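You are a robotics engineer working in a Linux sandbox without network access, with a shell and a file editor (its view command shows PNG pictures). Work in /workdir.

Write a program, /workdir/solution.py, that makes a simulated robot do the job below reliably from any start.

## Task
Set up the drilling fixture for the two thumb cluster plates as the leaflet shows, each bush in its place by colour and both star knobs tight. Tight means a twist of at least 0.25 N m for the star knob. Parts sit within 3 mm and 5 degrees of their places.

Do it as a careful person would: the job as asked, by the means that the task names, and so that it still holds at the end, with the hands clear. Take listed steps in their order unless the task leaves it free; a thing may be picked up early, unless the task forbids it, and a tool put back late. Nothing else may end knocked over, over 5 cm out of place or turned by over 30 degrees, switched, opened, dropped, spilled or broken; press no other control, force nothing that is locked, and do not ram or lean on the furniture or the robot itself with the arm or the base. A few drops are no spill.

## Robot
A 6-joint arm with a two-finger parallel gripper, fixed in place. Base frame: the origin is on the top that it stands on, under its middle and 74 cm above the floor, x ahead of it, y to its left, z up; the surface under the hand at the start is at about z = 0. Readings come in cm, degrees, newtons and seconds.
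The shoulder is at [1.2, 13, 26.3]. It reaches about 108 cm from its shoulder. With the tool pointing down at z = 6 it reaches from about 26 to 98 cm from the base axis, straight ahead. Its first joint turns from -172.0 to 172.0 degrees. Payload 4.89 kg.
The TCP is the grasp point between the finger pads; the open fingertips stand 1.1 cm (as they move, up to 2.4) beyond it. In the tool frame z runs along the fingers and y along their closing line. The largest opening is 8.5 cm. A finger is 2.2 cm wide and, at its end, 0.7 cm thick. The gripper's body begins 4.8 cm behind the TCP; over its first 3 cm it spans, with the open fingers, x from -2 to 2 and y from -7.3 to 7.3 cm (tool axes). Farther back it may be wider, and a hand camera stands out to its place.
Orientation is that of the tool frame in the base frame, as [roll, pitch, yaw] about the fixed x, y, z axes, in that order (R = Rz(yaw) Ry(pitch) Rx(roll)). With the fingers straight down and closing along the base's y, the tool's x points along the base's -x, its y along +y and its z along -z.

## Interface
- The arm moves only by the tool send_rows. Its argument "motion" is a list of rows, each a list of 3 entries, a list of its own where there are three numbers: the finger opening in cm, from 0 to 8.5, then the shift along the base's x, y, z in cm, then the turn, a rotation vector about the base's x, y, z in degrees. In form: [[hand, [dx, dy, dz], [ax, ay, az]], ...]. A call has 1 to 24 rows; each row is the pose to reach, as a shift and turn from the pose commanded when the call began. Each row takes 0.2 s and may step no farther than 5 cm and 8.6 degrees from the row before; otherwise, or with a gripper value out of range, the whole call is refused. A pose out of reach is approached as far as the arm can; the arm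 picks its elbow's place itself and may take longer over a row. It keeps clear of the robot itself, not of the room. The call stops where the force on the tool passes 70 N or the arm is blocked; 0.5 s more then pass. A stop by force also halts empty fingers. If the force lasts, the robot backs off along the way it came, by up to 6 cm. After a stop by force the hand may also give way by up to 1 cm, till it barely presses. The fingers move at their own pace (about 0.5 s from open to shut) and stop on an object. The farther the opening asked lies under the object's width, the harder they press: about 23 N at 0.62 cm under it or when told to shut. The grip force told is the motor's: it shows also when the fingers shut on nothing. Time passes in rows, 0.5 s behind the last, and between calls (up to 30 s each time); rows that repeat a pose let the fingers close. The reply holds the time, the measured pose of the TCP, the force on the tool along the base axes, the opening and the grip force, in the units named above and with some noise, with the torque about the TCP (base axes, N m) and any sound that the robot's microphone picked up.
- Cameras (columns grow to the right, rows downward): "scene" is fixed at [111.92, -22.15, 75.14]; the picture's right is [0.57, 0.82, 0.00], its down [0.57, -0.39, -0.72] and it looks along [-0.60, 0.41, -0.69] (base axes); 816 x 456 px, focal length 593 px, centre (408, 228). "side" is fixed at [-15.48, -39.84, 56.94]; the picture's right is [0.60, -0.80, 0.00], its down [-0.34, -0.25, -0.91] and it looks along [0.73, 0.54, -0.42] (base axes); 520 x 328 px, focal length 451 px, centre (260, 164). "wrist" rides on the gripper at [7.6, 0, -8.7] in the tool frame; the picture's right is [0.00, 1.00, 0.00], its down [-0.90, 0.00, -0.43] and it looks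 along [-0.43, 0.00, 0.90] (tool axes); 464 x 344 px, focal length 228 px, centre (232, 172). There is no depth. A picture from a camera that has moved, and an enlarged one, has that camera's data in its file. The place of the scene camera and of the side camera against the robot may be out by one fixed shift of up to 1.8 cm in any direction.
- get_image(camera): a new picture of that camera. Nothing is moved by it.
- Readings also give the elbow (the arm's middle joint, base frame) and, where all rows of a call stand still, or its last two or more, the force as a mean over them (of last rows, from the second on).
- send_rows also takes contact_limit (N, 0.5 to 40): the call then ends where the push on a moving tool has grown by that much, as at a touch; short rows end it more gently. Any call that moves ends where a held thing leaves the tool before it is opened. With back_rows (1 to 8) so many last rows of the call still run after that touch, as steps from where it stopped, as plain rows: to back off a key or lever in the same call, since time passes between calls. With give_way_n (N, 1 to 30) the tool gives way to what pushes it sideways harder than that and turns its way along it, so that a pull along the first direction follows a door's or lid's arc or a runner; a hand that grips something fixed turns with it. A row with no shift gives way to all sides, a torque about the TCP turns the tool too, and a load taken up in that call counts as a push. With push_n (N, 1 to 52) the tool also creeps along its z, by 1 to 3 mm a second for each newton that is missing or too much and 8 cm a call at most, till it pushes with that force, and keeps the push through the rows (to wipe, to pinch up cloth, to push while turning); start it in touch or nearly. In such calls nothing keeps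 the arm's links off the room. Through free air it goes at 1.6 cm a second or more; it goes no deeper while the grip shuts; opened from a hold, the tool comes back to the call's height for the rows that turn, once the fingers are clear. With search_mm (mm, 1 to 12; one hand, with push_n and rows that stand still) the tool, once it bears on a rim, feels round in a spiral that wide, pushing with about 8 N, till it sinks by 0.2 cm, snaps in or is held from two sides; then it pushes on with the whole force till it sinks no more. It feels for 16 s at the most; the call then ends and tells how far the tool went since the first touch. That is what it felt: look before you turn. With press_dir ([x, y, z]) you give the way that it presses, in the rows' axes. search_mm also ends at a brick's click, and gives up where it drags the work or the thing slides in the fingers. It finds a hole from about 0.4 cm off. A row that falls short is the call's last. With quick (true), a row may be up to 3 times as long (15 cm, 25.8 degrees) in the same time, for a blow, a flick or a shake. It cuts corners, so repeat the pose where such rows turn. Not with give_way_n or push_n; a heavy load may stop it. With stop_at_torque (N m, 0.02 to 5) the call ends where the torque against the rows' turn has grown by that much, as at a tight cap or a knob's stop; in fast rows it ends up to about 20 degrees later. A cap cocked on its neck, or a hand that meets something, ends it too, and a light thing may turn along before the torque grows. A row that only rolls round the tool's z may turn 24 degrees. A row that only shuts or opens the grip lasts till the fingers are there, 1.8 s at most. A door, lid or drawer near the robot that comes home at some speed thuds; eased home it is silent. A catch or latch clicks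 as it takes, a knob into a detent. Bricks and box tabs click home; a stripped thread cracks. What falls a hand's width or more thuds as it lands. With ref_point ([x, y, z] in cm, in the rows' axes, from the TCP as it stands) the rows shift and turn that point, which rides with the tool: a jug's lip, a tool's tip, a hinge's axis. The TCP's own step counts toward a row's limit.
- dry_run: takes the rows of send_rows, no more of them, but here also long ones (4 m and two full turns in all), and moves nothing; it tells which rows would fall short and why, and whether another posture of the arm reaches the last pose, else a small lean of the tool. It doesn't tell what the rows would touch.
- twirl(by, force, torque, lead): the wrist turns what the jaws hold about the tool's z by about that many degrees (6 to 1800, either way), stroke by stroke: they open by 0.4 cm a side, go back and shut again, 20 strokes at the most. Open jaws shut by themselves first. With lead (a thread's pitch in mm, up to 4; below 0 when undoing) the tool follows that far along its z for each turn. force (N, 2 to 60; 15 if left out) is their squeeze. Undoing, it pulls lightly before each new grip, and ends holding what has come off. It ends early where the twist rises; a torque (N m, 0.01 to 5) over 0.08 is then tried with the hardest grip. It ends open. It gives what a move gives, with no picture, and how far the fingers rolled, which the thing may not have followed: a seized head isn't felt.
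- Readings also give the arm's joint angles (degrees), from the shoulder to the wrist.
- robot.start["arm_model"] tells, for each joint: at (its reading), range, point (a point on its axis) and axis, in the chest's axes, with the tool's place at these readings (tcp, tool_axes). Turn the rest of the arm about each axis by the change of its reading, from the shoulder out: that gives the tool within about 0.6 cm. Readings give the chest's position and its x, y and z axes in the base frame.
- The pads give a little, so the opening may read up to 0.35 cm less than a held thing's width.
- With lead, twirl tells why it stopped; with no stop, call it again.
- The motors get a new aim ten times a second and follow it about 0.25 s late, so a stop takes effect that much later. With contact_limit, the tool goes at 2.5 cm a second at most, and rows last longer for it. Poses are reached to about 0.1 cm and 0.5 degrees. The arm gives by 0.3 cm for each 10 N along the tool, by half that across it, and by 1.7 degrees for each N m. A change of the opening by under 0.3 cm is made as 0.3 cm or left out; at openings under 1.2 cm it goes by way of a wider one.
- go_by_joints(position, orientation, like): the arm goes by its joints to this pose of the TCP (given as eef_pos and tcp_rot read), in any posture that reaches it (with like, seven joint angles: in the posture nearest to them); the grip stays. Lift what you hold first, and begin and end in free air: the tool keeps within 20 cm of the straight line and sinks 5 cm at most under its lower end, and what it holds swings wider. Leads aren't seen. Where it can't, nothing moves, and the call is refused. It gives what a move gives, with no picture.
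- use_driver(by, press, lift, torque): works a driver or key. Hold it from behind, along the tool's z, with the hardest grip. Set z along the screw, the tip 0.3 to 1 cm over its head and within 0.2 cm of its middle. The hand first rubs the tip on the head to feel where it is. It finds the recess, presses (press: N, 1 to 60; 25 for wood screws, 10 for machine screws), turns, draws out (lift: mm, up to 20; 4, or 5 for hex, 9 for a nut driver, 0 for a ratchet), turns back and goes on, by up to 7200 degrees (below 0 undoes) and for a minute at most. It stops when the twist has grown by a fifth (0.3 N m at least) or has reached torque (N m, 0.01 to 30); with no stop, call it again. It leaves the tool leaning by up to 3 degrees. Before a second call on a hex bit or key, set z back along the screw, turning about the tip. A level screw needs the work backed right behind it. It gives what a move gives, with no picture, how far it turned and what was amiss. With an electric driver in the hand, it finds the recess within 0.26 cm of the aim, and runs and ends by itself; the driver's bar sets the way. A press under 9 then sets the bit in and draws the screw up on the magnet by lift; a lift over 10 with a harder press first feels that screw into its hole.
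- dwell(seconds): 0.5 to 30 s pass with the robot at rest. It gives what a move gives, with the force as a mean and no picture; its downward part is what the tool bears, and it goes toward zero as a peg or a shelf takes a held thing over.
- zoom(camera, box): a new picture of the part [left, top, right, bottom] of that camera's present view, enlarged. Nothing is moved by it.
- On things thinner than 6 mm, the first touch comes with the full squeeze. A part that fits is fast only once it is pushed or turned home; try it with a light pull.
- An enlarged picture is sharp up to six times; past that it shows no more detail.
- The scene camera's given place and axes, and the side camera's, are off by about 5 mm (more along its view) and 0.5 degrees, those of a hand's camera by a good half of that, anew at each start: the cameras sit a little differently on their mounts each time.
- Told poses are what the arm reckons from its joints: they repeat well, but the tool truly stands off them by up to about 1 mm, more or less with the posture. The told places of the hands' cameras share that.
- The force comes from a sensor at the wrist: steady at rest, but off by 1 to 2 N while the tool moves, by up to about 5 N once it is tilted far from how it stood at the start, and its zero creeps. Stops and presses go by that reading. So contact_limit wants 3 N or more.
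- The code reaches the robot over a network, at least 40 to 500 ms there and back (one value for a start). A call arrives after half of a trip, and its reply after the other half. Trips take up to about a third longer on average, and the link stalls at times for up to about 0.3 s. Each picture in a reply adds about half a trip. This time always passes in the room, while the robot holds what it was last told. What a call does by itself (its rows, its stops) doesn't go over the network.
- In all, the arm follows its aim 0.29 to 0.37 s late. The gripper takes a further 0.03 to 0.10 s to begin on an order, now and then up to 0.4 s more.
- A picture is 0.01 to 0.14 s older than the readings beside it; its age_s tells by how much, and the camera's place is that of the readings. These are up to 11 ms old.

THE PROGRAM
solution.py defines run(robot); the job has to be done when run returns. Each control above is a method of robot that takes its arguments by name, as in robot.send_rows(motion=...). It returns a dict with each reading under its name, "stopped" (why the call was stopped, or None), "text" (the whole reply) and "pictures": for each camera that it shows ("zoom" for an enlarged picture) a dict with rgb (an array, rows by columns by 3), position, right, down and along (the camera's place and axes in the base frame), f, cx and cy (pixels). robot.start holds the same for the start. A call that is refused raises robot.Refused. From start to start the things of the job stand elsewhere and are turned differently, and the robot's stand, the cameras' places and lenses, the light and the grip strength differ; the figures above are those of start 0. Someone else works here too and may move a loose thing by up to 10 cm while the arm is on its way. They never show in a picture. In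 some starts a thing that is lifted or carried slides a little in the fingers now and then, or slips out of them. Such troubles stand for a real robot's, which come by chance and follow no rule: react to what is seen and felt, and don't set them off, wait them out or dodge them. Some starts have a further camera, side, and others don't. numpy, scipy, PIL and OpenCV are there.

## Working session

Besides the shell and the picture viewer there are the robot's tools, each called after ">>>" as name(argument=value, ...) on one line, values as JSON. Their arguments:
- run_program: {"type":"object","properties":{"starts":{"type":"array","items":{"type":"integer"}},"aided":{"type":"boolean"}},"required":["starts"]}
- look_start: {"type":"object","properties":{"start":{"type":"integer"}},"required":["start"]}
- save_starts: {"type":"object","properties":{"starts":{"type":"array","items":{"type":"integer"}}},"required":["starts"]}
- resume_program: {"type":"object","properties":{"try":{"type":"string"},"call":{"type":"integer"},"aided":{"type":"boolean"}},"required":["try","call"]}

Start 0 reads:
time_s: 0.0
eef_pos: [39.64, 26.61, 32.52]
tcp_rot: [180.0, -0.1, -179.9]
wrist_force: [0.0, 0.0, 0.0]
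wrist_torque: [0.0, 0.0, 0.0]
gripper_width: 8.53
gripper_force: 0.1
joint angles: [20.2, -9.0, 0.0, 116.2, 107.1, 90.0, 20.1]
elbow: [-0.51, -1.59, 68.28]
chest position: [0.01, 0.01, 26.29]
chest axes: [[1.0, 0.0, 0.0], [0.0, 1.0, 0.0], [0.0, 0.0, 1.0]]
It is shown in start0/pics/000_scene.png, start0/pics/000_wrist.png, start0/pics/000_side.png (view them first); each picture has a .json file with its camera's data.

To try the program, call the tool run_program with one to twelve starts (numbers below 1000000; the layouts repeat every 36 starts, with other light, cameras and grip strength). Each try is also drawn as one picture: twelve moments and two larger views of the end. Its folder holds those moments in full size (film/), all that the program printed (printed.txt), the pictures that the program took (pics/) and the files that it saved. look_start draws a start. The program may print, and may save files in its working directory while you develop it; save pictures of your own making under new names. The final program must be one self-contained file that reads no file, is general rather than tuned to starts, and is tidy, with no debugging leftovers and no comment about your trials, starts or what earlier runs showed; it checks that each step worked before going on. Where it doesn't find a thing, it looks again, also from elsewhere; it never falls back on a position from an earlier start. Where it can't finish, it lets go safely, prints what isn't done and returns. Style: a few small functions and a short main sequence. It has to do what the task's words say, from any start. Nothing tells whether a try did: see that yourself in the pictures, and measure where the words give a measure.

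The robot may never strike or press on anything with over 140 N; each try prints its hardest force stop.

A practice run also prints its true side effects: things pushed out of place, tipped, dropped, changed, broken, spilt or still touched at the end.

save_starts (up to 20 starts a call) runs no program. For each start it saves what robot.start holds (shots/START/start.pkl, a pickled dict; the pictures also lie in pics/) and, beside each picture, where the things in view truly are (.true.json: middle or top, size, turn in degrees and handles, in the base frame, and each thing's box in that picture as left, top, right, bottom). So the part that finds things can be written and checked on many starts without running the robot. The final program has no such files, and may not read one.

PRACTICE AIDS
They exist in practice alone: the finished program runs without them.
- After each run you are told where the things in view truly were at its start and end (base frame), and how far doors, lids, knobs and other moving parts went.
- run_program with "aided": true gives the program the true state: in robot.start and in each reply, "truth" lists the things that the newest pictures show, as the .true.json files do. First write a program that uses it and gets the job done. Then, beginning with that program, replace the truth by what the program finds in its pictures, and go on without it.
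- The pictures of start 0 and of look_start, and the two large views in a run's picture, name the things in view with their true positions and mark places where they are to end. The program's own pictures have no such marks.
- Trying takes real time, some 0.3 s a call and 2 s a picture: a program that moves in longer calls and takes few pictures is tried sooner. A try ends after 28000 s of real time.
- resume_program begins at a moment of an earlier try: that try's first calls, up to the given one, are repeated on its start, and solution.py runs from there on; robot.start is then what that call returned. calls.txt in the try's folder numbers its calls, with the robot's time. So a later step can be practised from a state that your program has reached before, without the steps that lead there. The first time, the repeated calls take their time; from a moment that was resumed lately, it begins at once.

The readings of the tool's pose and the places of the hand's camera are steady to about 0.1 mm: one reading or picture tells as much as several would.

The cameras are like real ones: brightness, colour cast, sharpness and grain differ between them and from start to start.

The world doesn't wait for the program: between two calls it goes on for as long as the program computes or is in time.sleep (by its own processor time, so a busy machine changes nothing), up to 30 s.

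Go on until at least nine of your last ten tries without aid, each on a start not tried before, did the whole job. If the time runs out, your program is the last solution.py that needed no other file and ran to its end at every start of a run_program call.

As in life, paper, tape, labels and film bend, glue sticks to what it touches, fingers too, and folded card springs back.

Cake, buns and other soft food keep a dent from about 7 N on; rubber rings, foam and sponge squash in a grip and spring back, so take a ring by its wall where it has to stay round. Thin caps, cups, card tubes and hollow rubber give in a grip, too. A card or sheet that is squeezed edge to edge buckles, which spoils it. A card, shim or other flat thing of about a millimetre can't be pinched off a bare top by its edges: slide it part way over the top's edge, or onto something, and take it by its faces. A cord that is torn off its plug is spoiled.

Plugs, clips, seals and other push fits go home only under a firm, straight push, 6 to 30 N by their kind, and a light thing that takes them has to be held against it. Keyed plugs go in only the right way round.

```bash
cd /workdir; ls -laR . | head -50; cat start0/pics/*.json; nproc; free -g; python3 -V
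```

```text
.:
total 16
drwxr-xr-x  4 agent agent 4096 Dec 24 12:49 .
drwxr-xr-x 22 root  root  4096 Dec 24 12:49 ..
drwxr-xr-x  2 agent agent 4096 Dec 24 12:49 pics
drwxr-xr-x  3 agent agent 4096 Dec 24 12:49 start0

./pics:
total 8
drwxr-xr-x 2 agent agent 4096 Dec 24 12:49 .
drwxr-xr-x 4 agent agent 4096 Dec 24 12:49 ..

./start0:
total 12
drwxr-xr-x 3 agent agent 4096 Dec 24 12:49 .
drwxr-xr-x 4 agent agent 4096 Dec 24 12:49 ..
drwxr-xr-x 2 agent agent 4096 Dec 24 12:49 pics

./start0/pics:
total 1024
drwxr-xr-x 2 agent agent   4096 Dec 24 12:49 .
drwxr-xr-x 3 agent agent   4096 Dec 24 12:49 ..
-rw-r--r-- 1 agent agent    194 Jan  1  1970 000_scene.json
-rw-r--r-- 1 agent agent 497700 Jan  1  1970 000_scene.png
-rw-r--r-- 1 agent agent    195 Jan  1  1970 000_side.json
-rw-r--r-- 1 agent agent 277759 Jan  1  1970 000_side.png
-rw-r--r-- 1 agent agent    189 Jan  1  1970 000_wrist.json
-rw-r--r-- 1 agent agent 249353 Jan  1  1970 000_wrist.png
{"position": [111.92, -22.15, 75.14], "right": [0.5699, 0.8217, 0.0], "down": [0.566, -0.3925, -0.725], "along": [-0.5958, 0.4131, -0.6887], "f": 592.6, "cx": 408.0, "cy": 228.0, "age_s": 0.032}{"position": [-15.48, -39.84, 56.94], "right": [0.5988, -0.8009, 0.0], "down": [-0.3371, -0.252, -0.9071], "along": [0.7265, 0.5432, -0.4209], "f": 450.6, "cx": 260.0, "cy": 164.0, "age_s": 0.03}{"position": [31.99, 26.65, 41.11], "right": [-0.0009, 1.0, 0.0006], "down": [0.904, 0.0006, 0.4276], "along": [0.4276, 0.001, -0.904], "f": 227.5, "cx": 232.0, "cy": 172.0, "age_s": 0.015}2
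               total        used        free      shared  buff/cache   available
Mem:               3           0           3           0           0           3
Swap:              0           0           0
Python 3.13.15
```

View /workdir/start0/pics/000_scene.png

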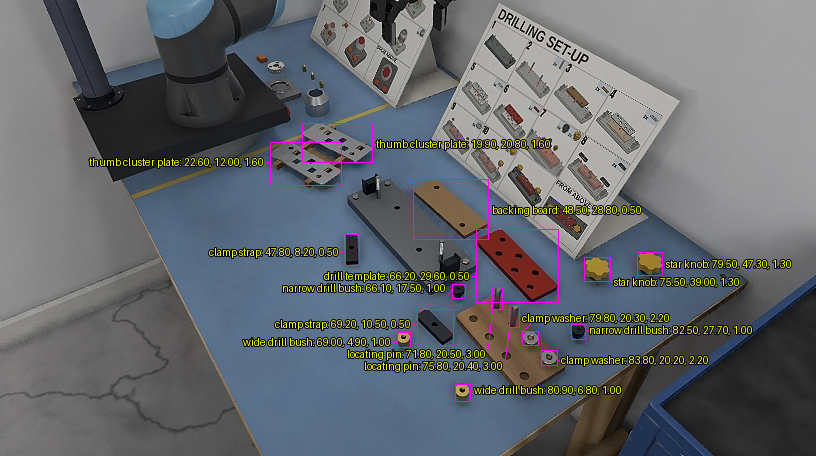

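View /workdir/start0/pics/000_wrist.png

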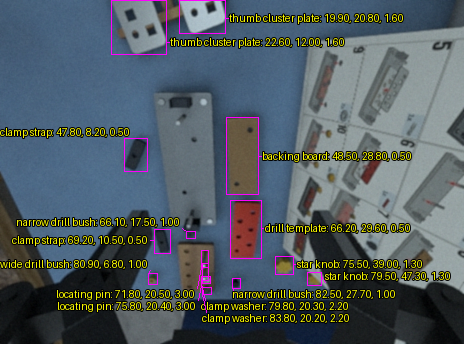

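View /workdir/start0/pics/000_side.png

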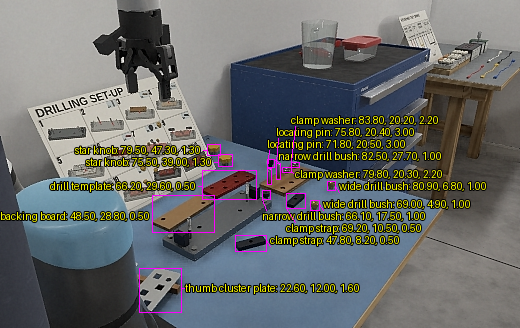

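>>> save_starts(starts=[0,1,2,3,4,5,6,7,8,9,10,11,12,13,14,15,16,17,18,19])

```text
shots/0: start.pkl, pics/000_scene.true.json, pics/000_wrist.true.json, pics/000_side.true.json
shots/1: start.pkl, pics/000_scene.true.json, pics/000_wrist.true.json, pics/000_side.true.json
shots/2: start.pkl, pics/000_scene.true.json, pics/000_wrist.true.json, pics/000_side.true.json
shots/3: start.pkl, pics/000_scene.true.json, pics/000_wrist.true.json, pics/000_side.true.json
shots/4: start.pkl, pics/000_scene.true.json, pics/000_wrist.true.json, pics/000_side.true.json
shots/5: start.pkl, pics/000_scene.true.json, pics/000_wrist.true.json, pics/000_side.true.json
shots/6: start.pkl, pics/000_scene.true.json, pics/000_wrist.true.json, pics/000_side.true.json
shots/7: start.pkl, pics/000_scene.true.json, pics/000_wrist.true.json, pics/000_side.true.json
shots/8: start.pkl, pics/000_scene.true.json, pics/000_wrist.true.json, pics/000_side.true.json
shots/9: start.pkl, pics/000_scene.true.json, pics/000_wrist.true.json, pics/000_side.true.json
shots/10: start.pkl, pics/000_scene.true.json, pics/000_wrist.true.json, pics/000_side.true.json
shots/11: start.pkl, pics/000_scene.true.json, pics/000_wrist.true.json, pics/000_side.true.json
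shots/12: start.pkl, pics/000_scene.true.json, pics/000_wrist.true.json, pics/000_side.true.json
shots/13: start.pkl, pics/000_scene.true.json, pics/000_wrist.true.json, pics/000_side.true.json
shots/14: start.pkl, pics/000_scene.true.json, pics/000_wrist.true.json, pics/000_side.true.json
shots/15: start.pkl, pics/000_scene.true.json, pics/000_wrist.true.json, pics/000_side.true.json
shots/16: start.pkl, pics/000_scene.true.json, pics/000_wrist.true.json, pics/000_side.true.json
shots/17: start.pkl, pics/000_scene.true.json, pics/000_wrist.true.json, pics/000_side.true.json
shots/18: start.pkl, pics/000_scene.true.json, pics/000_wrist.true.json, pics/000_side.true.json
shots/19: start.pkl, pics/000_scene.true.json, pics/000_wrist.true.json, pics/000_side.true.json
```

```bash
cd /workdir; cat > solution.py <<'EOF'
import numpy as np
from PIL import Image
def run(robot):
    s=robot.start
    for k,v in s.items():
        if k!='pictures': print(k, v)
    for i,b in enumerate([[430,0,690,260],[470,0,610,100],[560,40,700,150],[430,70,570,180],[520,110,660,250],[430,110,570,240], [330,160,490,300],[440,270,580,410],[255,110,385,200]]):
        r=robot.zoom(camera='scene',box=b)
        p=r['pictures']['zoom']
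        print(p['rgb'].shape,{k:v for k,v in p.items() if k!='rgb'}, r['time_s'] if 'time_s' in r else r.keys())
        Image.fromarray(p['rgb']).save(f'z{i}.png')
    print(r['text'])
EOF
```

```text
(no output)
```

>>> run_program(starts=[0], aided=true)

```text
start 0: the program ran to its end; ended at 2 s after 9 calls; force stops 0; side effects: none; picture: runs/002_start0/film.png
truly, at the start (base frame, cm): backing board middle [48.5, 28.8, 0.5], turned 2.0 degrees; thumb cluster plate middle [22.6, 12.0, 1.6], turned 16.0 degrees; thumb cluster plate middle [19.9, 20.8, 1.6], turned 18.0 degrees; drill template middle [66.2, 29.6, 0.5], turned 177.0 degrees; wide drill bush middle [69.0, 4.9, 1.0], turned -164.0 degrees; narrow drill bush middle [66.1, 17.5, 1.0], turned 165.0 degrees; narrow drill bush middle [82.5, 27.7, 1.0], turned 157.0 degrees; wide drill bush middle [80.9, 6.8, 1.0], turned -9.0 degrees; locating pin middle [71.8, 20.5, 3.0], turned -1.0 degrees; clamp strap middle [47.8, 8.2, 0.5], turned 151.0 degrees; clamp washer middle [79.8, 20.3, 2.2], turned -1.0 degrees; locating pin middle [75.8, 20.4, 3.0], turned -1.0 degrees; clamp strap middle [69.2, 10.5, 0.5], turned -176.0 degrees; clamp washer middle [83.8, 20.2, 2.2], turned -1.0 degrees; star knob middle [75.5, 39.0, 1.3], turned 83.0 degrees; star knob middle [79.5, 47.3, 1.3], turned 12.0 degrees
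truly, at the end (base frame, cm): backing board middle [48.5, 28.8, 0.5], turned 2.0 degrees; thumb cluster plate middle [22.6, 12.0, 1.6], turned 16.0 degrees; thumb cluster plate middle [19.9, 20.8, 1.6], turned 18.0 degrees; drill template middle [66.2, 29.6, 0.5], turned 177.0 degrees; wide drill bush middle [69.0, 4.9, 1.0], turned -164.0 degrees; narrow drill bush middle [66.1, 17.5, 1.0], turned 165.0 degrees; narrow drill bush middle [82.5, 27.7, 1.0], turned 157.0 degrees; wide drill bush middle [80.9, 6.8, 1.0], turned -9.0 degrees; locating pin middle [71.8, 20.5, 3.0], turned -1.0 degrees; clamp strap middle [47.8, 8.2, 0.5], turned 151.0 degrees; clamp washer middle [79.8, 20.3, 2.2], turned -1.0 degrees; locating pin middle [75.8, 20.4, 3.0], turned -1.0 degrees; clamp strap middle [69.2, 10.5, 0.5], turned -176.0 degrees; clamp washer middle [83.8, 20.2, 2.2], turned -1.0 degrees; star knob middle [75.5, 39.0, 1.3], turned 83.0 degrees; star knob middle [79.5, 47.3, 1.3], turned 12.0 degrees
n', 'truth', 'pictures'])
(456, 816, 3) {'position': array([111.92, -22.15,  75.14]), 'right': array([0.5699, 0.8217, 0.    ]), 'down': array([ 0.566 , -0.3925, -0.725 ]), 'along': array([-0.5958,  0.4131, -0.6887]), 'f': 2456.4, 'cx': -512.3, 'cy': 779.3, 'age_s': 0.035} dict_keys(['stopped', 'text', '4.15 times; it has an f, cx and cy of its own', 'truth', 'pictures'])
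(456, 816, 3) {'position': array([111.92, -22.15,  75.14]), 'right': array([0.5699, 0.8217, 0.    ]), 'down': array([ 0.566 , -0.3925, -0.725 ]), 'along': array([-0.5958,  0.4131, -0.6887]), 'f': 2456.4, 'cx': 26.6, 'cy': 655.0, 'age_s': 0.038} dict_keys(['stopped', 'text', '4.15 times; it has an f, cx and cy of its own', 'truth', 'pictures'])
(456, 816, 3) {'position': array([111.92, -22.15,  75.14]), 'right': array([0.5699, 0.8217, 0.    ]), 'down': array([ 0.566 , -0.3925, -0.725 ]), 'along': array([-0.5958,  0.4131, -0.6887]), 'f': 1930.1, 'cx': -184.8, 'cy': 384.3, 'age_s': 0.021} dict_keys(['stopped', 'text', '3.26 times; it has an f, cx and cy of its own', 'truth', 'pictures'])
(456, 816, 3) {'position': array([111.92, -22.15,  75.14]), 'right': array([0.5699, 0.8217, 0.    ]), 'down': array([ 0.566 , -0.3925, -0.725 ]), 'along': array([-0.5958,  0.4131, -0.6887]), 'f': 2078.5, 'cx': 85.3, 'cy': 413.9, 'age_s': 0.014} dict_keys(['stopped', 'text', '3.51 times; it has an f, cx and cy of its own', 'truth', 'pictures'])
(456, 816, 3) {'position': array([111.92, -22.15,  75.14]), 'right': array([0.5699, 0.8217, 0.    ]), 'down': array([ 0.566 , -0.3925, -0.725 ]), 'along': array([-0.5958,  0.4131, -0.6887]), 'f': 1930.1, 'cx': 401.5, 'cy': 221.5, 'age_s': 0.03} dict_keys(['stopped', 'text', '3.26 times; it has an f, cx and cy of its own', 'truth', 'pictures'])
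(456, 816, 3) {'position': array([111.92, -22.15,  75.14]), 'right': array([0.5699, 0.8217, 0.    ]), 'down': array([ 0.566 , -0.3925, -0.725 ]), 'along': array([-0.5958,  0.4131, -0.6887]), 'f': 1930.1, 'cx': 75.8, 'cy': -136.8, 'age_s': 0.043} dict_keys(['stopped', 'text', '3.26 times; it has an f, cx and cy of its own', 'truth', 'pictures'])
(456, 816, 3) {'position': array([111.92, -22.15,  75.14]), 'right': array([0.5699, 0.8217, 0.    ]), 'down': array([ 0.566 , -0.3925, -0.725 ]), 'along': array([-0.5958,  0.4131, -0.6887]), 'f': 3002.3, 'cx': 853.9, 'cy': 597.9, 'age_s': 0.033} dict_keys(['stopped', 'text', '5.07 times; it has an f, cx and cy of its own', 'truth', 'pictures'])
5.07 times; it has an f, cx and cy of its own
```

```bash
cd /workdir; ls -R runs | head -60; head -c 5000 runs/002_start0/printed.txt; cat shots/0/pics/000_scene.true.json
```

```text
runs:
002_start0

runs/002_start0:
calls.txt
film
film.png
pics
printed.txt
solution.py
z0.png
z1.png
z2.png
z3.png
z4.png
z5.png
z6.png
z7.png
z8.png

runs/002_start0/film:
00_0s.png
01_0s.png
02_0s.png
03_0s.png
04_0s.png
05_0s.png
06_2s.png
07_2s.png
08_2s.png
09_2s.png
10_2s.png
11_2s.png

runs/002_start0/pics:
000_scene.json
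000_scene.png
000_side.json
000_side.png
000_wrist.json
000_wrist.png
001_zoom.json
001_zoom.png
002_zoom.json
002_zoom.png
003_zoom.json
003_zoom.png
004_zoom.json
004_zoom.png
005_zoom.json
005_zoom.png
006_zoom.json
006_zoom.png
007_zoom.json
007_zoom.png
008_zoom.json
008_zoom.png
009_zoom.json
009_zoom.png
stopped None
text time_s: 0.0
eef_pos: [39.64, 26.61, 32.52]
tcp_rot: [180.0, -0.1, -179.9]
wrist_force: [0.0, 0.0, 0.0]
wrist_torque: [0.0, 0.0, 0.0]
gripper_width: 8.53
gripper_force: 0.1
joint angles: [20.2, -9.0, 0.0, 116.2, 107.1, 90.0, 20.1]
elbow: [-0.51, -1.59, 68.28]
chest position: [0.01, 0.01, 26.29]
chest axes: [[1.0, 0.0, 0.0], [0.0, 1.0, 0.0], [0.0, 0.0, 1.0]]
time_s 0.0
eef_pos [39.64, 26.61, 32.52]
tcp_rot [180.0, -0.1, -179.9]
wrist_force [0.0, 0.0, 0.0]
wrist_torque [0.0, 0.0, 0.0]
gripper_width 8.53
gripper_force 0.1
joint angles [20.2, -9.0, 0.0, 116.2, 107.1, 90.0, 20.1]
elbow [-0.51, -1.59, 68.28]
chest position [0.01, 0.01, 26.29]
chest axes [[1.0, 0.0, 0.0], [0.0, 1.0, 0.0], [0.0, 0.0, 1.0]]
truth [{'name': 'backing board', 'centre': [48.5, 28.8, 0.5], 'size': [15.6, 5.6, 0.9], 'yaw': 2.0, 'tilt': 0, 'foot_top_z': [0.0, 0.9]}, {'name': 'thumb cluster plate', 'centre': [22.6, 12.0, 1.6], 'size': [15.6, 5.6, 0.3], 'yaw': 16.0, 'tilt': 0, 'foot_top_z': [1.4, 1.7]}, {'name': 'thumb cluster plate', 'centre': [19.9, 20.8, 1.6], 'size': [15.6, 5.6, 0.3], 'yaw': 18.0, 'tilt': 0, 'foot_top_z': [1.4, 1.7]}, {'name': 'drill template', 'centre': [66.2, 29.6, 0.5], 'size': [15.6, 5.6, 1.0], 'yaw': 177.0, 'tilt': 0, 'foot_top_z': [0.0, 1.0]}, {'name': 'wide drill bush', 'centre': [69.0, 4.9, 1.0], 'size': [2.0, 2.0, 1.9], 'yaw': -164.0, 'tilt': 0, 'foot_top_z': [0.0, 1.9]}, {'name': 'narrow drill bush', 'centre': [66.1, 17.5, 1.0], 'size': [2.0, 2.0, 1.9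], 'yaw': 165.0, 'tilt': 0, 'foot_top_z': [0.0, 1.9]}, {'name': 'narrow drill bush', 'centre': [82.5, 27.7, 1.0], 'size': [2.0, 2.0, 1.9], 'yaw': 157.0, 'tilt': 0, 'foot_top_z': [0.0, 1.9]}, {'name': 'wide drill bush', 'centre': [80.9, 6.8, 1.0], 'size': [2.0, 2.0, 1.9], 'yaw': -9.0, 'tilt': 0, 'foot_top_z': [0.0, 1.9]}, {'name': 'locating pin', 'centre': [71.8, 20.5, 3.0], 'size': [1.0, 1.0, 4.8], 'yaw': -1.0, 'tilt': 0, 'foot_top_z': [0.6, 5.4]}, {'name': 'clamp strap', 'centre': [47.8, 8.2, 0.5], 'size': [6.4, 2.2, 1.0], 'yaw': 151.0, 'tilt': 0, 'foot_top_z': [0.0, 1.0]}, {'name': 'clamp washer', 'centre': [79.8, 20.3, 2.2], 'size': [2.3, 2.3, 0.4], 'yaw': -1.0, 'tilt': 0, 'foot_top_z': [2.0, 2.4]}, {'name': 'locating pin', 'centre': [75.8, 20.4, 3.0], 'size': [1.0, 1.0, 4.8], 'yaw': -1.0, 'tilt': 0, 'foot_top_z': [0.6, 5.4]}, {'name': 'clamp strap', 'centre': [69.2, 10.5, 0.5], 'size': [6.4, 2.2, 1.0], 'yaw': -176.0, 'tilt': 0, 'foot_top_z': [0.0, 1.0]}, {'name': 'clamp washer', 'centre': [83.8, 20.2, 2.2], 'size': [2.3, 2.3, 0.4], 'yaw': -1.0, 'tilt': 0, 'foot_top_z': [2.0, 2.4]}, {'name': 'star knob', 'centre': [75.5, 39.0, 1.3], 'size': [3.9, 3.8, 2.6], 'yaw': 83.0, 'tilt': 0, 'foot_top_z': [0.0, 2.6]}, {'name': 'star knob', 'centre': [79.5, 47.3, 1.3], 'size': [3.9, 3.8, 2.6], 'yaw': 12.0, 'tilt': 0, 'foot_top_z': [0.0, 2.6]}]
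arm_model {'at': [20.16, -9.01, 0.0, 116.16, 107.07, 90.02, 20.07], 'range': [[-170.0, 170.0], [-95.0, 112.0], [0.0, 0.0], [2.0, 164.0], [-66.0, 273.0], [-170.0, 170.0], [-175.0, 175.0]], 'point': [[6.0, 0.0, 0.0], [1.24, 12.95, 0.0], [1.24, 12.95, 0.0], [-0.49, -1.64, 41.98], [34.67, 11.27, 30.42], [30.3, 23.19, 30.42], [39.67, 26.63, 20.41]], 'axis': [[0.0, 0.0, 1.0], [-0.3446, 0.9387, 0.0], [0.0, 0.0, 0.0], [-0.3446, 0.9387, 0.0], [0.3446, -0.9387, 0.0], [-0.9387, -0.3446, 0.0013], [-0.0011, -0.0009, -1.0]], 'slides': [False, False, False, False, False, False, False], 'tcp': [39.66, 26.62, 6.2], 'tool_axes': [[-1.0, -0.0015, 0.0011], [-0.0015, 1.0, -0.0009], [-0.0011, -0.0009, -1.0]]}
(456, 816, 3) {'position': array([111.92, -22.15,  75.14]), 'right': array([0.5699, 0.8217, 0.    ]), 'down': array([ 0.566 , -0.3925, -0.725 ]), 'along': array([-0.5958,  0.4131, -0.6887]), 'f': 1039.3, 'cx': 141.4, 'cy': 399.9, 'age_s': 0.025} dict_keys(['stopped', 'text', '1.75 times; it has an f, cx and cy of its own', 'truth', 'pictures'])
(456, 816, 3) {'position': array([111.92, -22.15,  75.14]), 'right': array([0.5699, 0.8217, 0.    ]), 'down': array([ 0.566 , -0.3925, -0.725 ]), 'along': array([-0.5958,  0.4131, -0.6887]), 'f': 2702.1, 'cx': -193.9, 'cy': 1039.7, 'age_s': 0.042} dict_keys(['stopped', 'text', '4.56 times; it has an f, cx and cy of its own', 'truth', 'pictures'])
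(456, 816, 3) {'position': array([111.92, -22.15,  75.14]), 'right': array([0.5699, 0.8217, 0.    ]), 'down': array([ 0.566 , -0.3925, -0.725 ]), 'along': array([-0.5958,  0.4131, -0.6887]), 'f': 2456.4, 'cx': -512.3, 'cy': 779.3, 'age_s': 0.035} dict_keys(['stopped', 'text', '4.15 times; it has an f, cx and cy of its own', 'truth', 'pictures'])
(456, 816, 3) {'position': array([111.92, -22.15,  75.14]), 'right': array([0.5699, 0.8217, 0.    ]), 'down': array([ 0.566 , -0.3925, -0.725 ]), 'along': array([-0.5958,  0.4131, -0.6887]), 'f': 2456.4, 'cx': 26.6, 'cy': 655.0, 'age_s': 0.038} dict_keys(['stopped', 'text', '4.15 times; it has an f, cx and cy of its own', 'truth', 'pictures'])
(456, 816, 3) {'position': array([111.92, -22.15,  75.14]), 'right':{"time_s": 0.0, "things": [{"name": "backing board", "centre": [48.5, 28.8, 0.5], "size": [15.6, 5.6, 0.9], "yaw": 2.0, "tilt": 0, "foot_top_z": [0.0, 0.9], "box": [413, 179, 488, 239]}, {"name": "thumb cluster plate", "centre": [22.6, 12.0, 1.6], "size": [15.6, 5.6, 0.3], "yaw": 16.0, "tilt": 0, "foot_top_z": [1.4, 1.7], "box": [270, 142, 341, 185]}, {"name": "thumb cluster plate", "centre": [19.9, 20.8, 1.6], "size": [15.6, 5.6, 0.3], "yaw": 18.0, "tilt": 0, "foot_top_z": [1.4, 1.7], "box": [302, 123, 372, 162]}, {"name": "drill template", "centre": [66.2, 29.6, 0.5], "size": [15.6, 5.6, 1.0], "yaw": 177.0, "tilt": 0, "foot_top_z": [0.0, 1.0], "box": [476, 229, 558, 302]}, {"name": "wide drill bush", "centre": [69.0, 4.9, 1.0], "size": [2.0, 2.0, 1.9], "yaw": -164.0, "tilt": 0, "foot_top_z": [0.0, 1.9], "box": [397, 332, 410, 347]}, {"name": "narrow drill bush", "centre": [66.1, 17.5, 1.0], "size": [2.0, 2.0, 1.9], "yaw": 165.0, "tilt": 0, "foot_top_z": [0.0, 1.9], "box": [452, 284, 465, 298]}, {"name": "narrow drill bush",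 "centre": [82.5, 27.7, 1.0], "size": [2.0, 2.0, 1.9], "yaw": 157.0, "tilt": 0, "foot_top_z": [0.0, 1.9], "box": [571, 324, 585, 339]}, {"name": "wide drill bush", "centre": [80.9, 6.8, 1.0], "size": [2.0, 2.0, 1.9], "yaw": -9.0, "tilt": 0, "foot_top_z": [0.0, 1.9], "box": [455, 384, 470, 401]}, {"name": "locating pin", "centre": [71.8, 20.5, 3.0], "size": [1.0, 1.0, 4.8], "yaw": -1.0, "tilt": 0, "foot_top_z": [0.6, 5.4], "box": [492, 287, 502, 309]}, {"name": "clamp strap", "centre": [47.8, 8.2, 0.5], "size": [6.4, 2.2, 1.0], "yaw": 151.0, "tilt": 0, "foot_top_z": [0.0, 1.0], "box": [345, 234, 359, 265]}, {"name": "clamp washer", "centre": [79.8, 20.3, 2.2], "size": [2.3, 2.3, 0.4], "yaw": -1.0, "tilt": 0, "foot_top_z": [2.0, 2.4], "box": [522, 331, 538, 345]}, {"name": "locating pin", "centre": [75.8, 20.4, 3.0], "size": [1.0, 1.0, 4.8], "yaw": -1.0, "tilt": 0, "foot_top_z": [0.6, 5.4], "box": [509, 305, 519, 327]}, {"name": "clamp strap", "centre": [69.2, 10.5, 0.5], "size": [6.4, 2.2, 1.0], "yaw": -176.0, "tilt": 0, "foot_top_z": [0.0, 1.0], "box": [417, 309, 453, 345]}, {"name": "clamp washer", "centre": [83.8, 20.2, 2.2], "size": [2.3, 2.3, 0.4], "yaw": -1.0, "tilt": 0, "foot_top_z": [2.0, 2.4], "box": [541, 350, 557, 365]}, {"name": "star knob", "centre": [75.5, 39.0, 1.3], "size": [3.9, 3.8, 2.6], "yaw": 83.0, "tilt": 0, "foot_top_z": [0.0, 2.6], "box": [584, 257, 610, 281]}, {"name": "star knob", "centre": [79.5, 47.3, 1.3], "size": [3.9, 3.8, 2.6], "yaw": 12.0, "tilt": 0, "foot_top_z": [0.0, 2.6], "box": [637, 252, 662, 275]}]}
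```

View /workdir/runs/002_start0/z0.png

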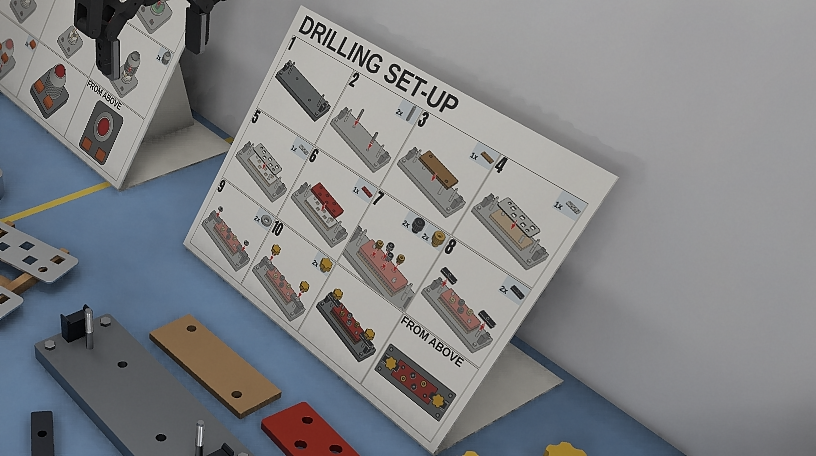

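View /workdir/runs/002_start0/z4.png

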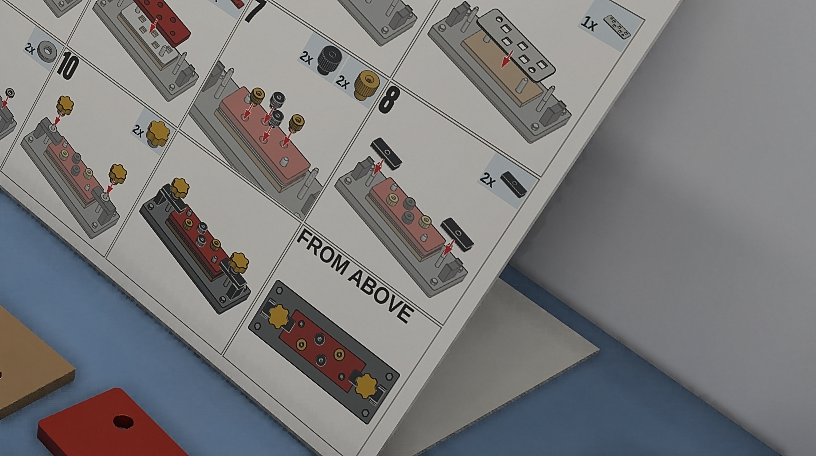

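View /workdir/runs/002_start0/z6.png

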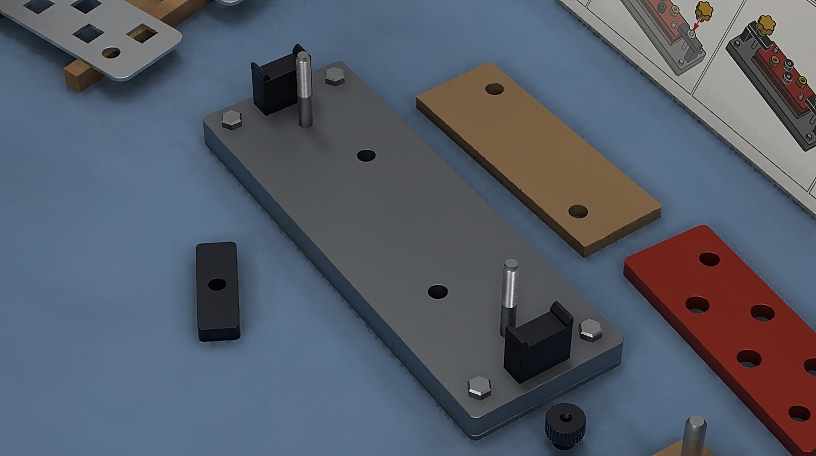

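View /workdir/runs/002_start0/z7.png

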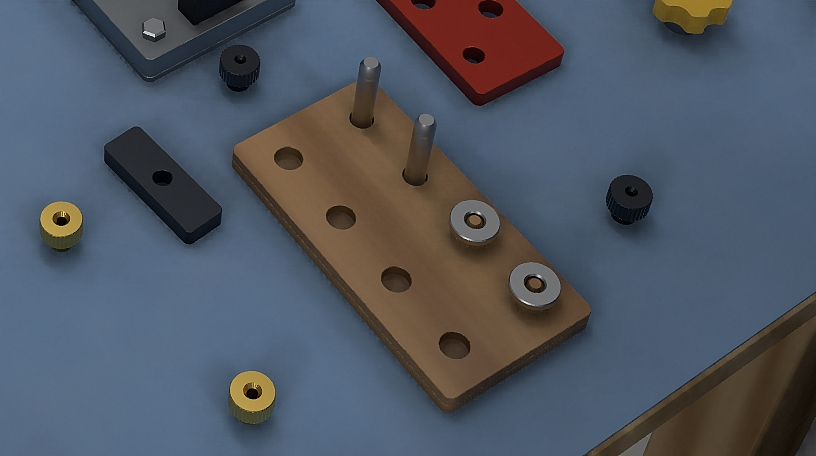

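View /workdir/runs/002_start0/z8.png

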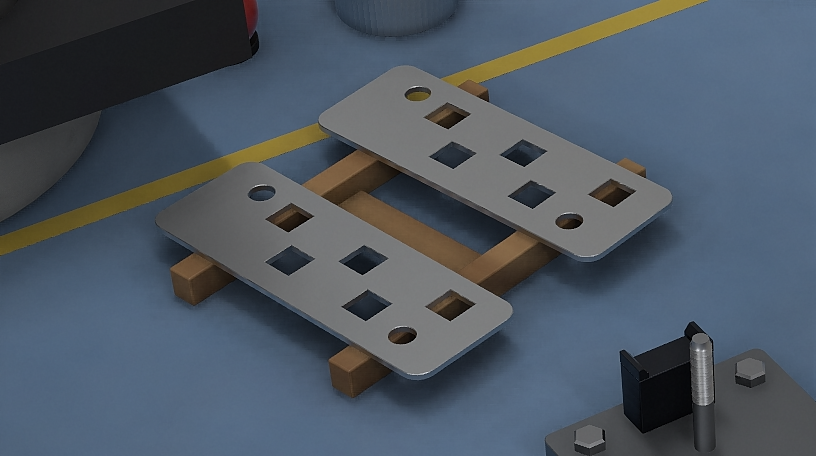

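```bash
cd /workdir; cat > montage.py <<'EOF'
import sys,pickle,numpy as np
from PIL import Image, ImageDraw
def montage(ims,cols,path,labels=None):
    w=max(i.shape[1] for i in ims); h=max(i.shape[0] for i in ims)
    rows=(len(ims)+cols-1)//cols
    M=Image.new('RGB',(w*cols,h*rows))
    for k,i in enumerate(ims):
        im=Image.fromarray(np.ascontiguousarray(i)).convert('RGB')
        if labels: ImageDraw.Draw(im).text((3,3),str(labels[k]),fill=(255,255,0))
        M.paste(im,((k%cols)*w,(k//cols)*h))
    M.save(path)
if __name__=='__main__':
    for j in range(0,20,6):
        S=[s for s in range(j,min(j+6,20))]
        montage([pickle.load(open(f'shots/{s}/start.pkl','rb'))['pictures']['scene']['rgb'] for s in S],2,f'/tmp/m{j}.png',S)
EOF
python3 montage.py; python3 -c "
import pickle
for s in range(20):
    d=pickle.load(open(f'shots/{s}/start.pkl','rb'))
    p=d['pictures']
    print(s,d['eef_pos'],d['tcp_rot'],d['chest position'],{k:(v['rgb'].shape,v['f'],list(map(float,v['position']))) for k,v in p.items()})
"
```

```text
0 [39.64, 26.61, 32.52] [180.0, -0.1, -179.9] [0.01, 0.01, 26.29] {'scene': ((456, 816, 3), 592.6, [111.92, -22.15, 75.14]), 'wrist': ((344, 464, 3), 227.5, [31.99, 26.65, 41.11]), 'side': ((328, 520, 3), 450.6, [-15.48, -39.84, 56.94])}
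1 [22.73, -55.41, 31.25] [179.9, 0.0, 180.0] [-0.01, 0.0, 26.3] {'scene': ((456, 816, 3), 626.4, [49.37, -100.05, 85.22]), 'wrist': ((344, 464, 3), 227.5, [15.07, -55.46, 39.83]), 'side': ((328, 520, 3), 450.6, [84.15, -153.02, 43.02])}
2 [33.27, -34.07, 31.34] [-179.9, -0.1, -179.9] [0.01, -0.01, 26.29] {'scene': ((456, 816, 3), 626.4, [-39.26, 5.81, 76.13]), 'wrist': ((344, 464, 3), 227.5, [25.63, -34.02, 39.87]), 'side': ((328, 520, 3), 444.5, [-37.28, -121.72, 40.25])}
3 [53.59, -14.2, 33.0] [180.0, 0.0, -180.0] [-0.0, 0.0, 26.31] {'scene': ((456, 816, 3), 626.4, [115.7, -29.14, 120.26]), 'wrist': ((344, 464, 3), 227.5, [45.98, -14.17, 41.62]), 'side': ((328, 520, 3), 450.6, [126.21, -36.75, 34.59])}
4 [59.87, -11.11, 34.82] [-180.0, 0.0, 180.0] [-0.0, 0.01, 26.29] {'scene': ((456, 816, 3), 626.4, [71.06, -104.37, 75.04]), 'wrist': ((344, 464, 3), 227.5, [52.2, -11.17, 43.43]), 'side': ((328, 520, 3), 450.6, [57.98, -160.01, 39.83])}
5 [37.62, 50.26, 31.64] [180.0, 0.0, 180.0] [0.01, 0.0, 26.29] {'scene': ((456, 816, 3), 569.1, [126.65, -25.07, 68.97]), 'wrist': ((344, 464, 3), 227.5, [29.97, 50.28, 40.23]), 'side': ((328, 520, 3), 450.6, [-7.31, -42.96, 48.19])}
6 [56.57, 28.59, 34.94] [180.0, 0.0, 180.0] [-0.13, -0.01, 26.31] {'scene': ((456, 816, 3), 626.4, [122.43, -27.11, 76.02]), 'wrist': ((344, 464, 3), 227.5, [48.97, 28.6, 43.54]), 'side': ((328, 520, 3), 450.6, [154.43, -70.17, 39.0])}
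7 [26.39, 48.69, 33.31] [-179.9, -0.1, -179.9] [0.0, 0.01, 26.29] {'scene': ((456, 816, 3), 626.4, [130.68, -30.9, 107.15]), 'wrist': ((344, 464, 3), 227.5, [18.74, 48.74, 41.96]), 'side': ((328, 520, 3), 450.6, [142.87, -63.26, 58.09])}
8 [15.08, -48.18, 27.44] [179.9, 0.0, 180.0] [0.0, -0.0, 26.31] {'scene': ((456, 816, 3), 576.5, [77.44, -94.67, 82.35]), 'wrist': ((344, 464, 3), 227.5, [7.49, -48.19, 36.07]), 'side': ((328, 520, 3), 450.6, [45.76, -157.38, 48.18])}
9 [29.73, -39.62, 27.39] [180.0, 0.0, -179.9] [-0.02, 0.0, 26.28] {'scene': ((456, 816, 3), 607.6, [68.99, -88.46, 74.94]), 'wrist': ((344, 464, 3), 227.5, [22.12, -39.65, 36.01]), 'side': ((328, 520, 3), 450.6, [77.57, -138.92, 44.62])}
10 [56.47, 24.28, 36.2] [180.0, 0.0, -180.0] [0.01, -0.0, 26.31] {'scene': ((456, 816, 3), 606.5, [100.23, -23.75, 80.76]), 'wrist': ((344, 464, 3), 227.5, [48.89, 24.26, 44.78]), 'side': ((328, 520, 3), 450.6, [159.98, -29.57, 55.29])}
11 [49.65, -0.62, 35.05] [180.0, 0.0, -179.8] [0.01, -0.0, 26.31] {'scene': ((456, 816, 3), 521.9, [78.24, -90.16, 80.67]), 'wrist': ((344, 464, 3), 227.5, [41.9, -0.6, 43.61]), 'side': ((328, 520, 3), 450.6, [81.94, -180.52, 78.97])}
12 [28.23, -33.31, 27.61] [179.9, 0.0, 179.9] [-0.01, 0.02, 26.31] {'scene': ((456, 816, 3), 626.4, [-36.04, -120.67, 80.09]), 'wrist': ((344, 464, 3), 227.5, [20.59, -33.35, 36.2]), 'side': ((328, 520, 3), 450.6, [-46.05, -175.58, 57.97])}
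13 [45.34, -8.69, 36.25] [-180.0, 0.0, -179.9] [-0.01, -0.01, 26.3] {'scene': ((456, 816, 3), 612.7, [62.51, -73.75, 92.16]), 'wrist': ((344, 464, 3), 227.5, [37.65, -8.72, 44.85]), 'side': ((328, 520, 3), 450.6, [61.21, -107.43, 33.72])}
14 [49.86, 9.25, 29.52] [179.9, 0.0, -179.8] [-0.02, 0.0, 26.32] {'scene': ((456, 816, 3), 626.4, [119.83, -34.81, 70.61]), 'wrist': ((344, 464, 3), 227.5, [42.22, 9.15, 38.13]), 'side': ((328, 520, 3), 450.6, [185.88, -81.91, 73.46])}
15 [32.11, -45.96, 29.73] [180.0, 0.0, -179.9] [-0.01, 0.0, 26.3] {'scene': ((456, 816, 3), 576.4, [61.21, -109.96, 65.25]), 'wrist': ((344, 464, 3), 227.5, [24.49, -46.03, 38.33]), 'side': ((328, 520, 3), 450.6, [43.33, -195.03, 54.98])}
16 [44.95, -30.38, 28.93] [-180.0, 0.0, 180.0] [0.02, 0.0, 26.31] {'scene': ((456, 816, 3), 582.0, [65.88, -76.19, 94.48]), 'wrist': ((344, 464, 3), 227.5, [37.36, -30.39, 37.55]), 'side': ((328, 520, 3), 436.3, [87.22, -107.02, 39.07])}
17 [53.28, -23.57, 31.95] [180.0, 0.0, -180.0] [-0.11, 0.01, 26.29] {'scene': ((456, 816, 3), 622.0, [110.09, -6.17, 95.12]), 'wrist': ((344, 464, 3), 227.5, [45.59, -23.55, 40.6]), 'side': ((328, 520, 3), 442.2, [132.82, -40.51, 41.81])}
18 [58.04, 16.82, 28.61] [-180.0, 0.0, -180.0] [0.0, -0.01, 26.28] {'scene': ((456, 816, 3), 571.3, [92.32, -94.17, 73.69]), 'wrist': ((344, 464, 3), 227.5, [50.46, 16.81, 37.22]), 'side': ((328, 520, 3), 450.6, [-41.44, -21.96, 36.84])}
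19 [49.36, 20.96, 31.49] [180.0, 0.0, 180.0] [-0.12, 0.0, 26.33] {'scene': ((456, 816, 3), 615.8, [127.35, -17.18, 81.15]), 'wrist': ((344, 464, 3), 227.5, [41.71, 20.86, 40.07]), 'side': ((328, 520, 3), 450.6, [140.85, -79.46, 71.18])}
```

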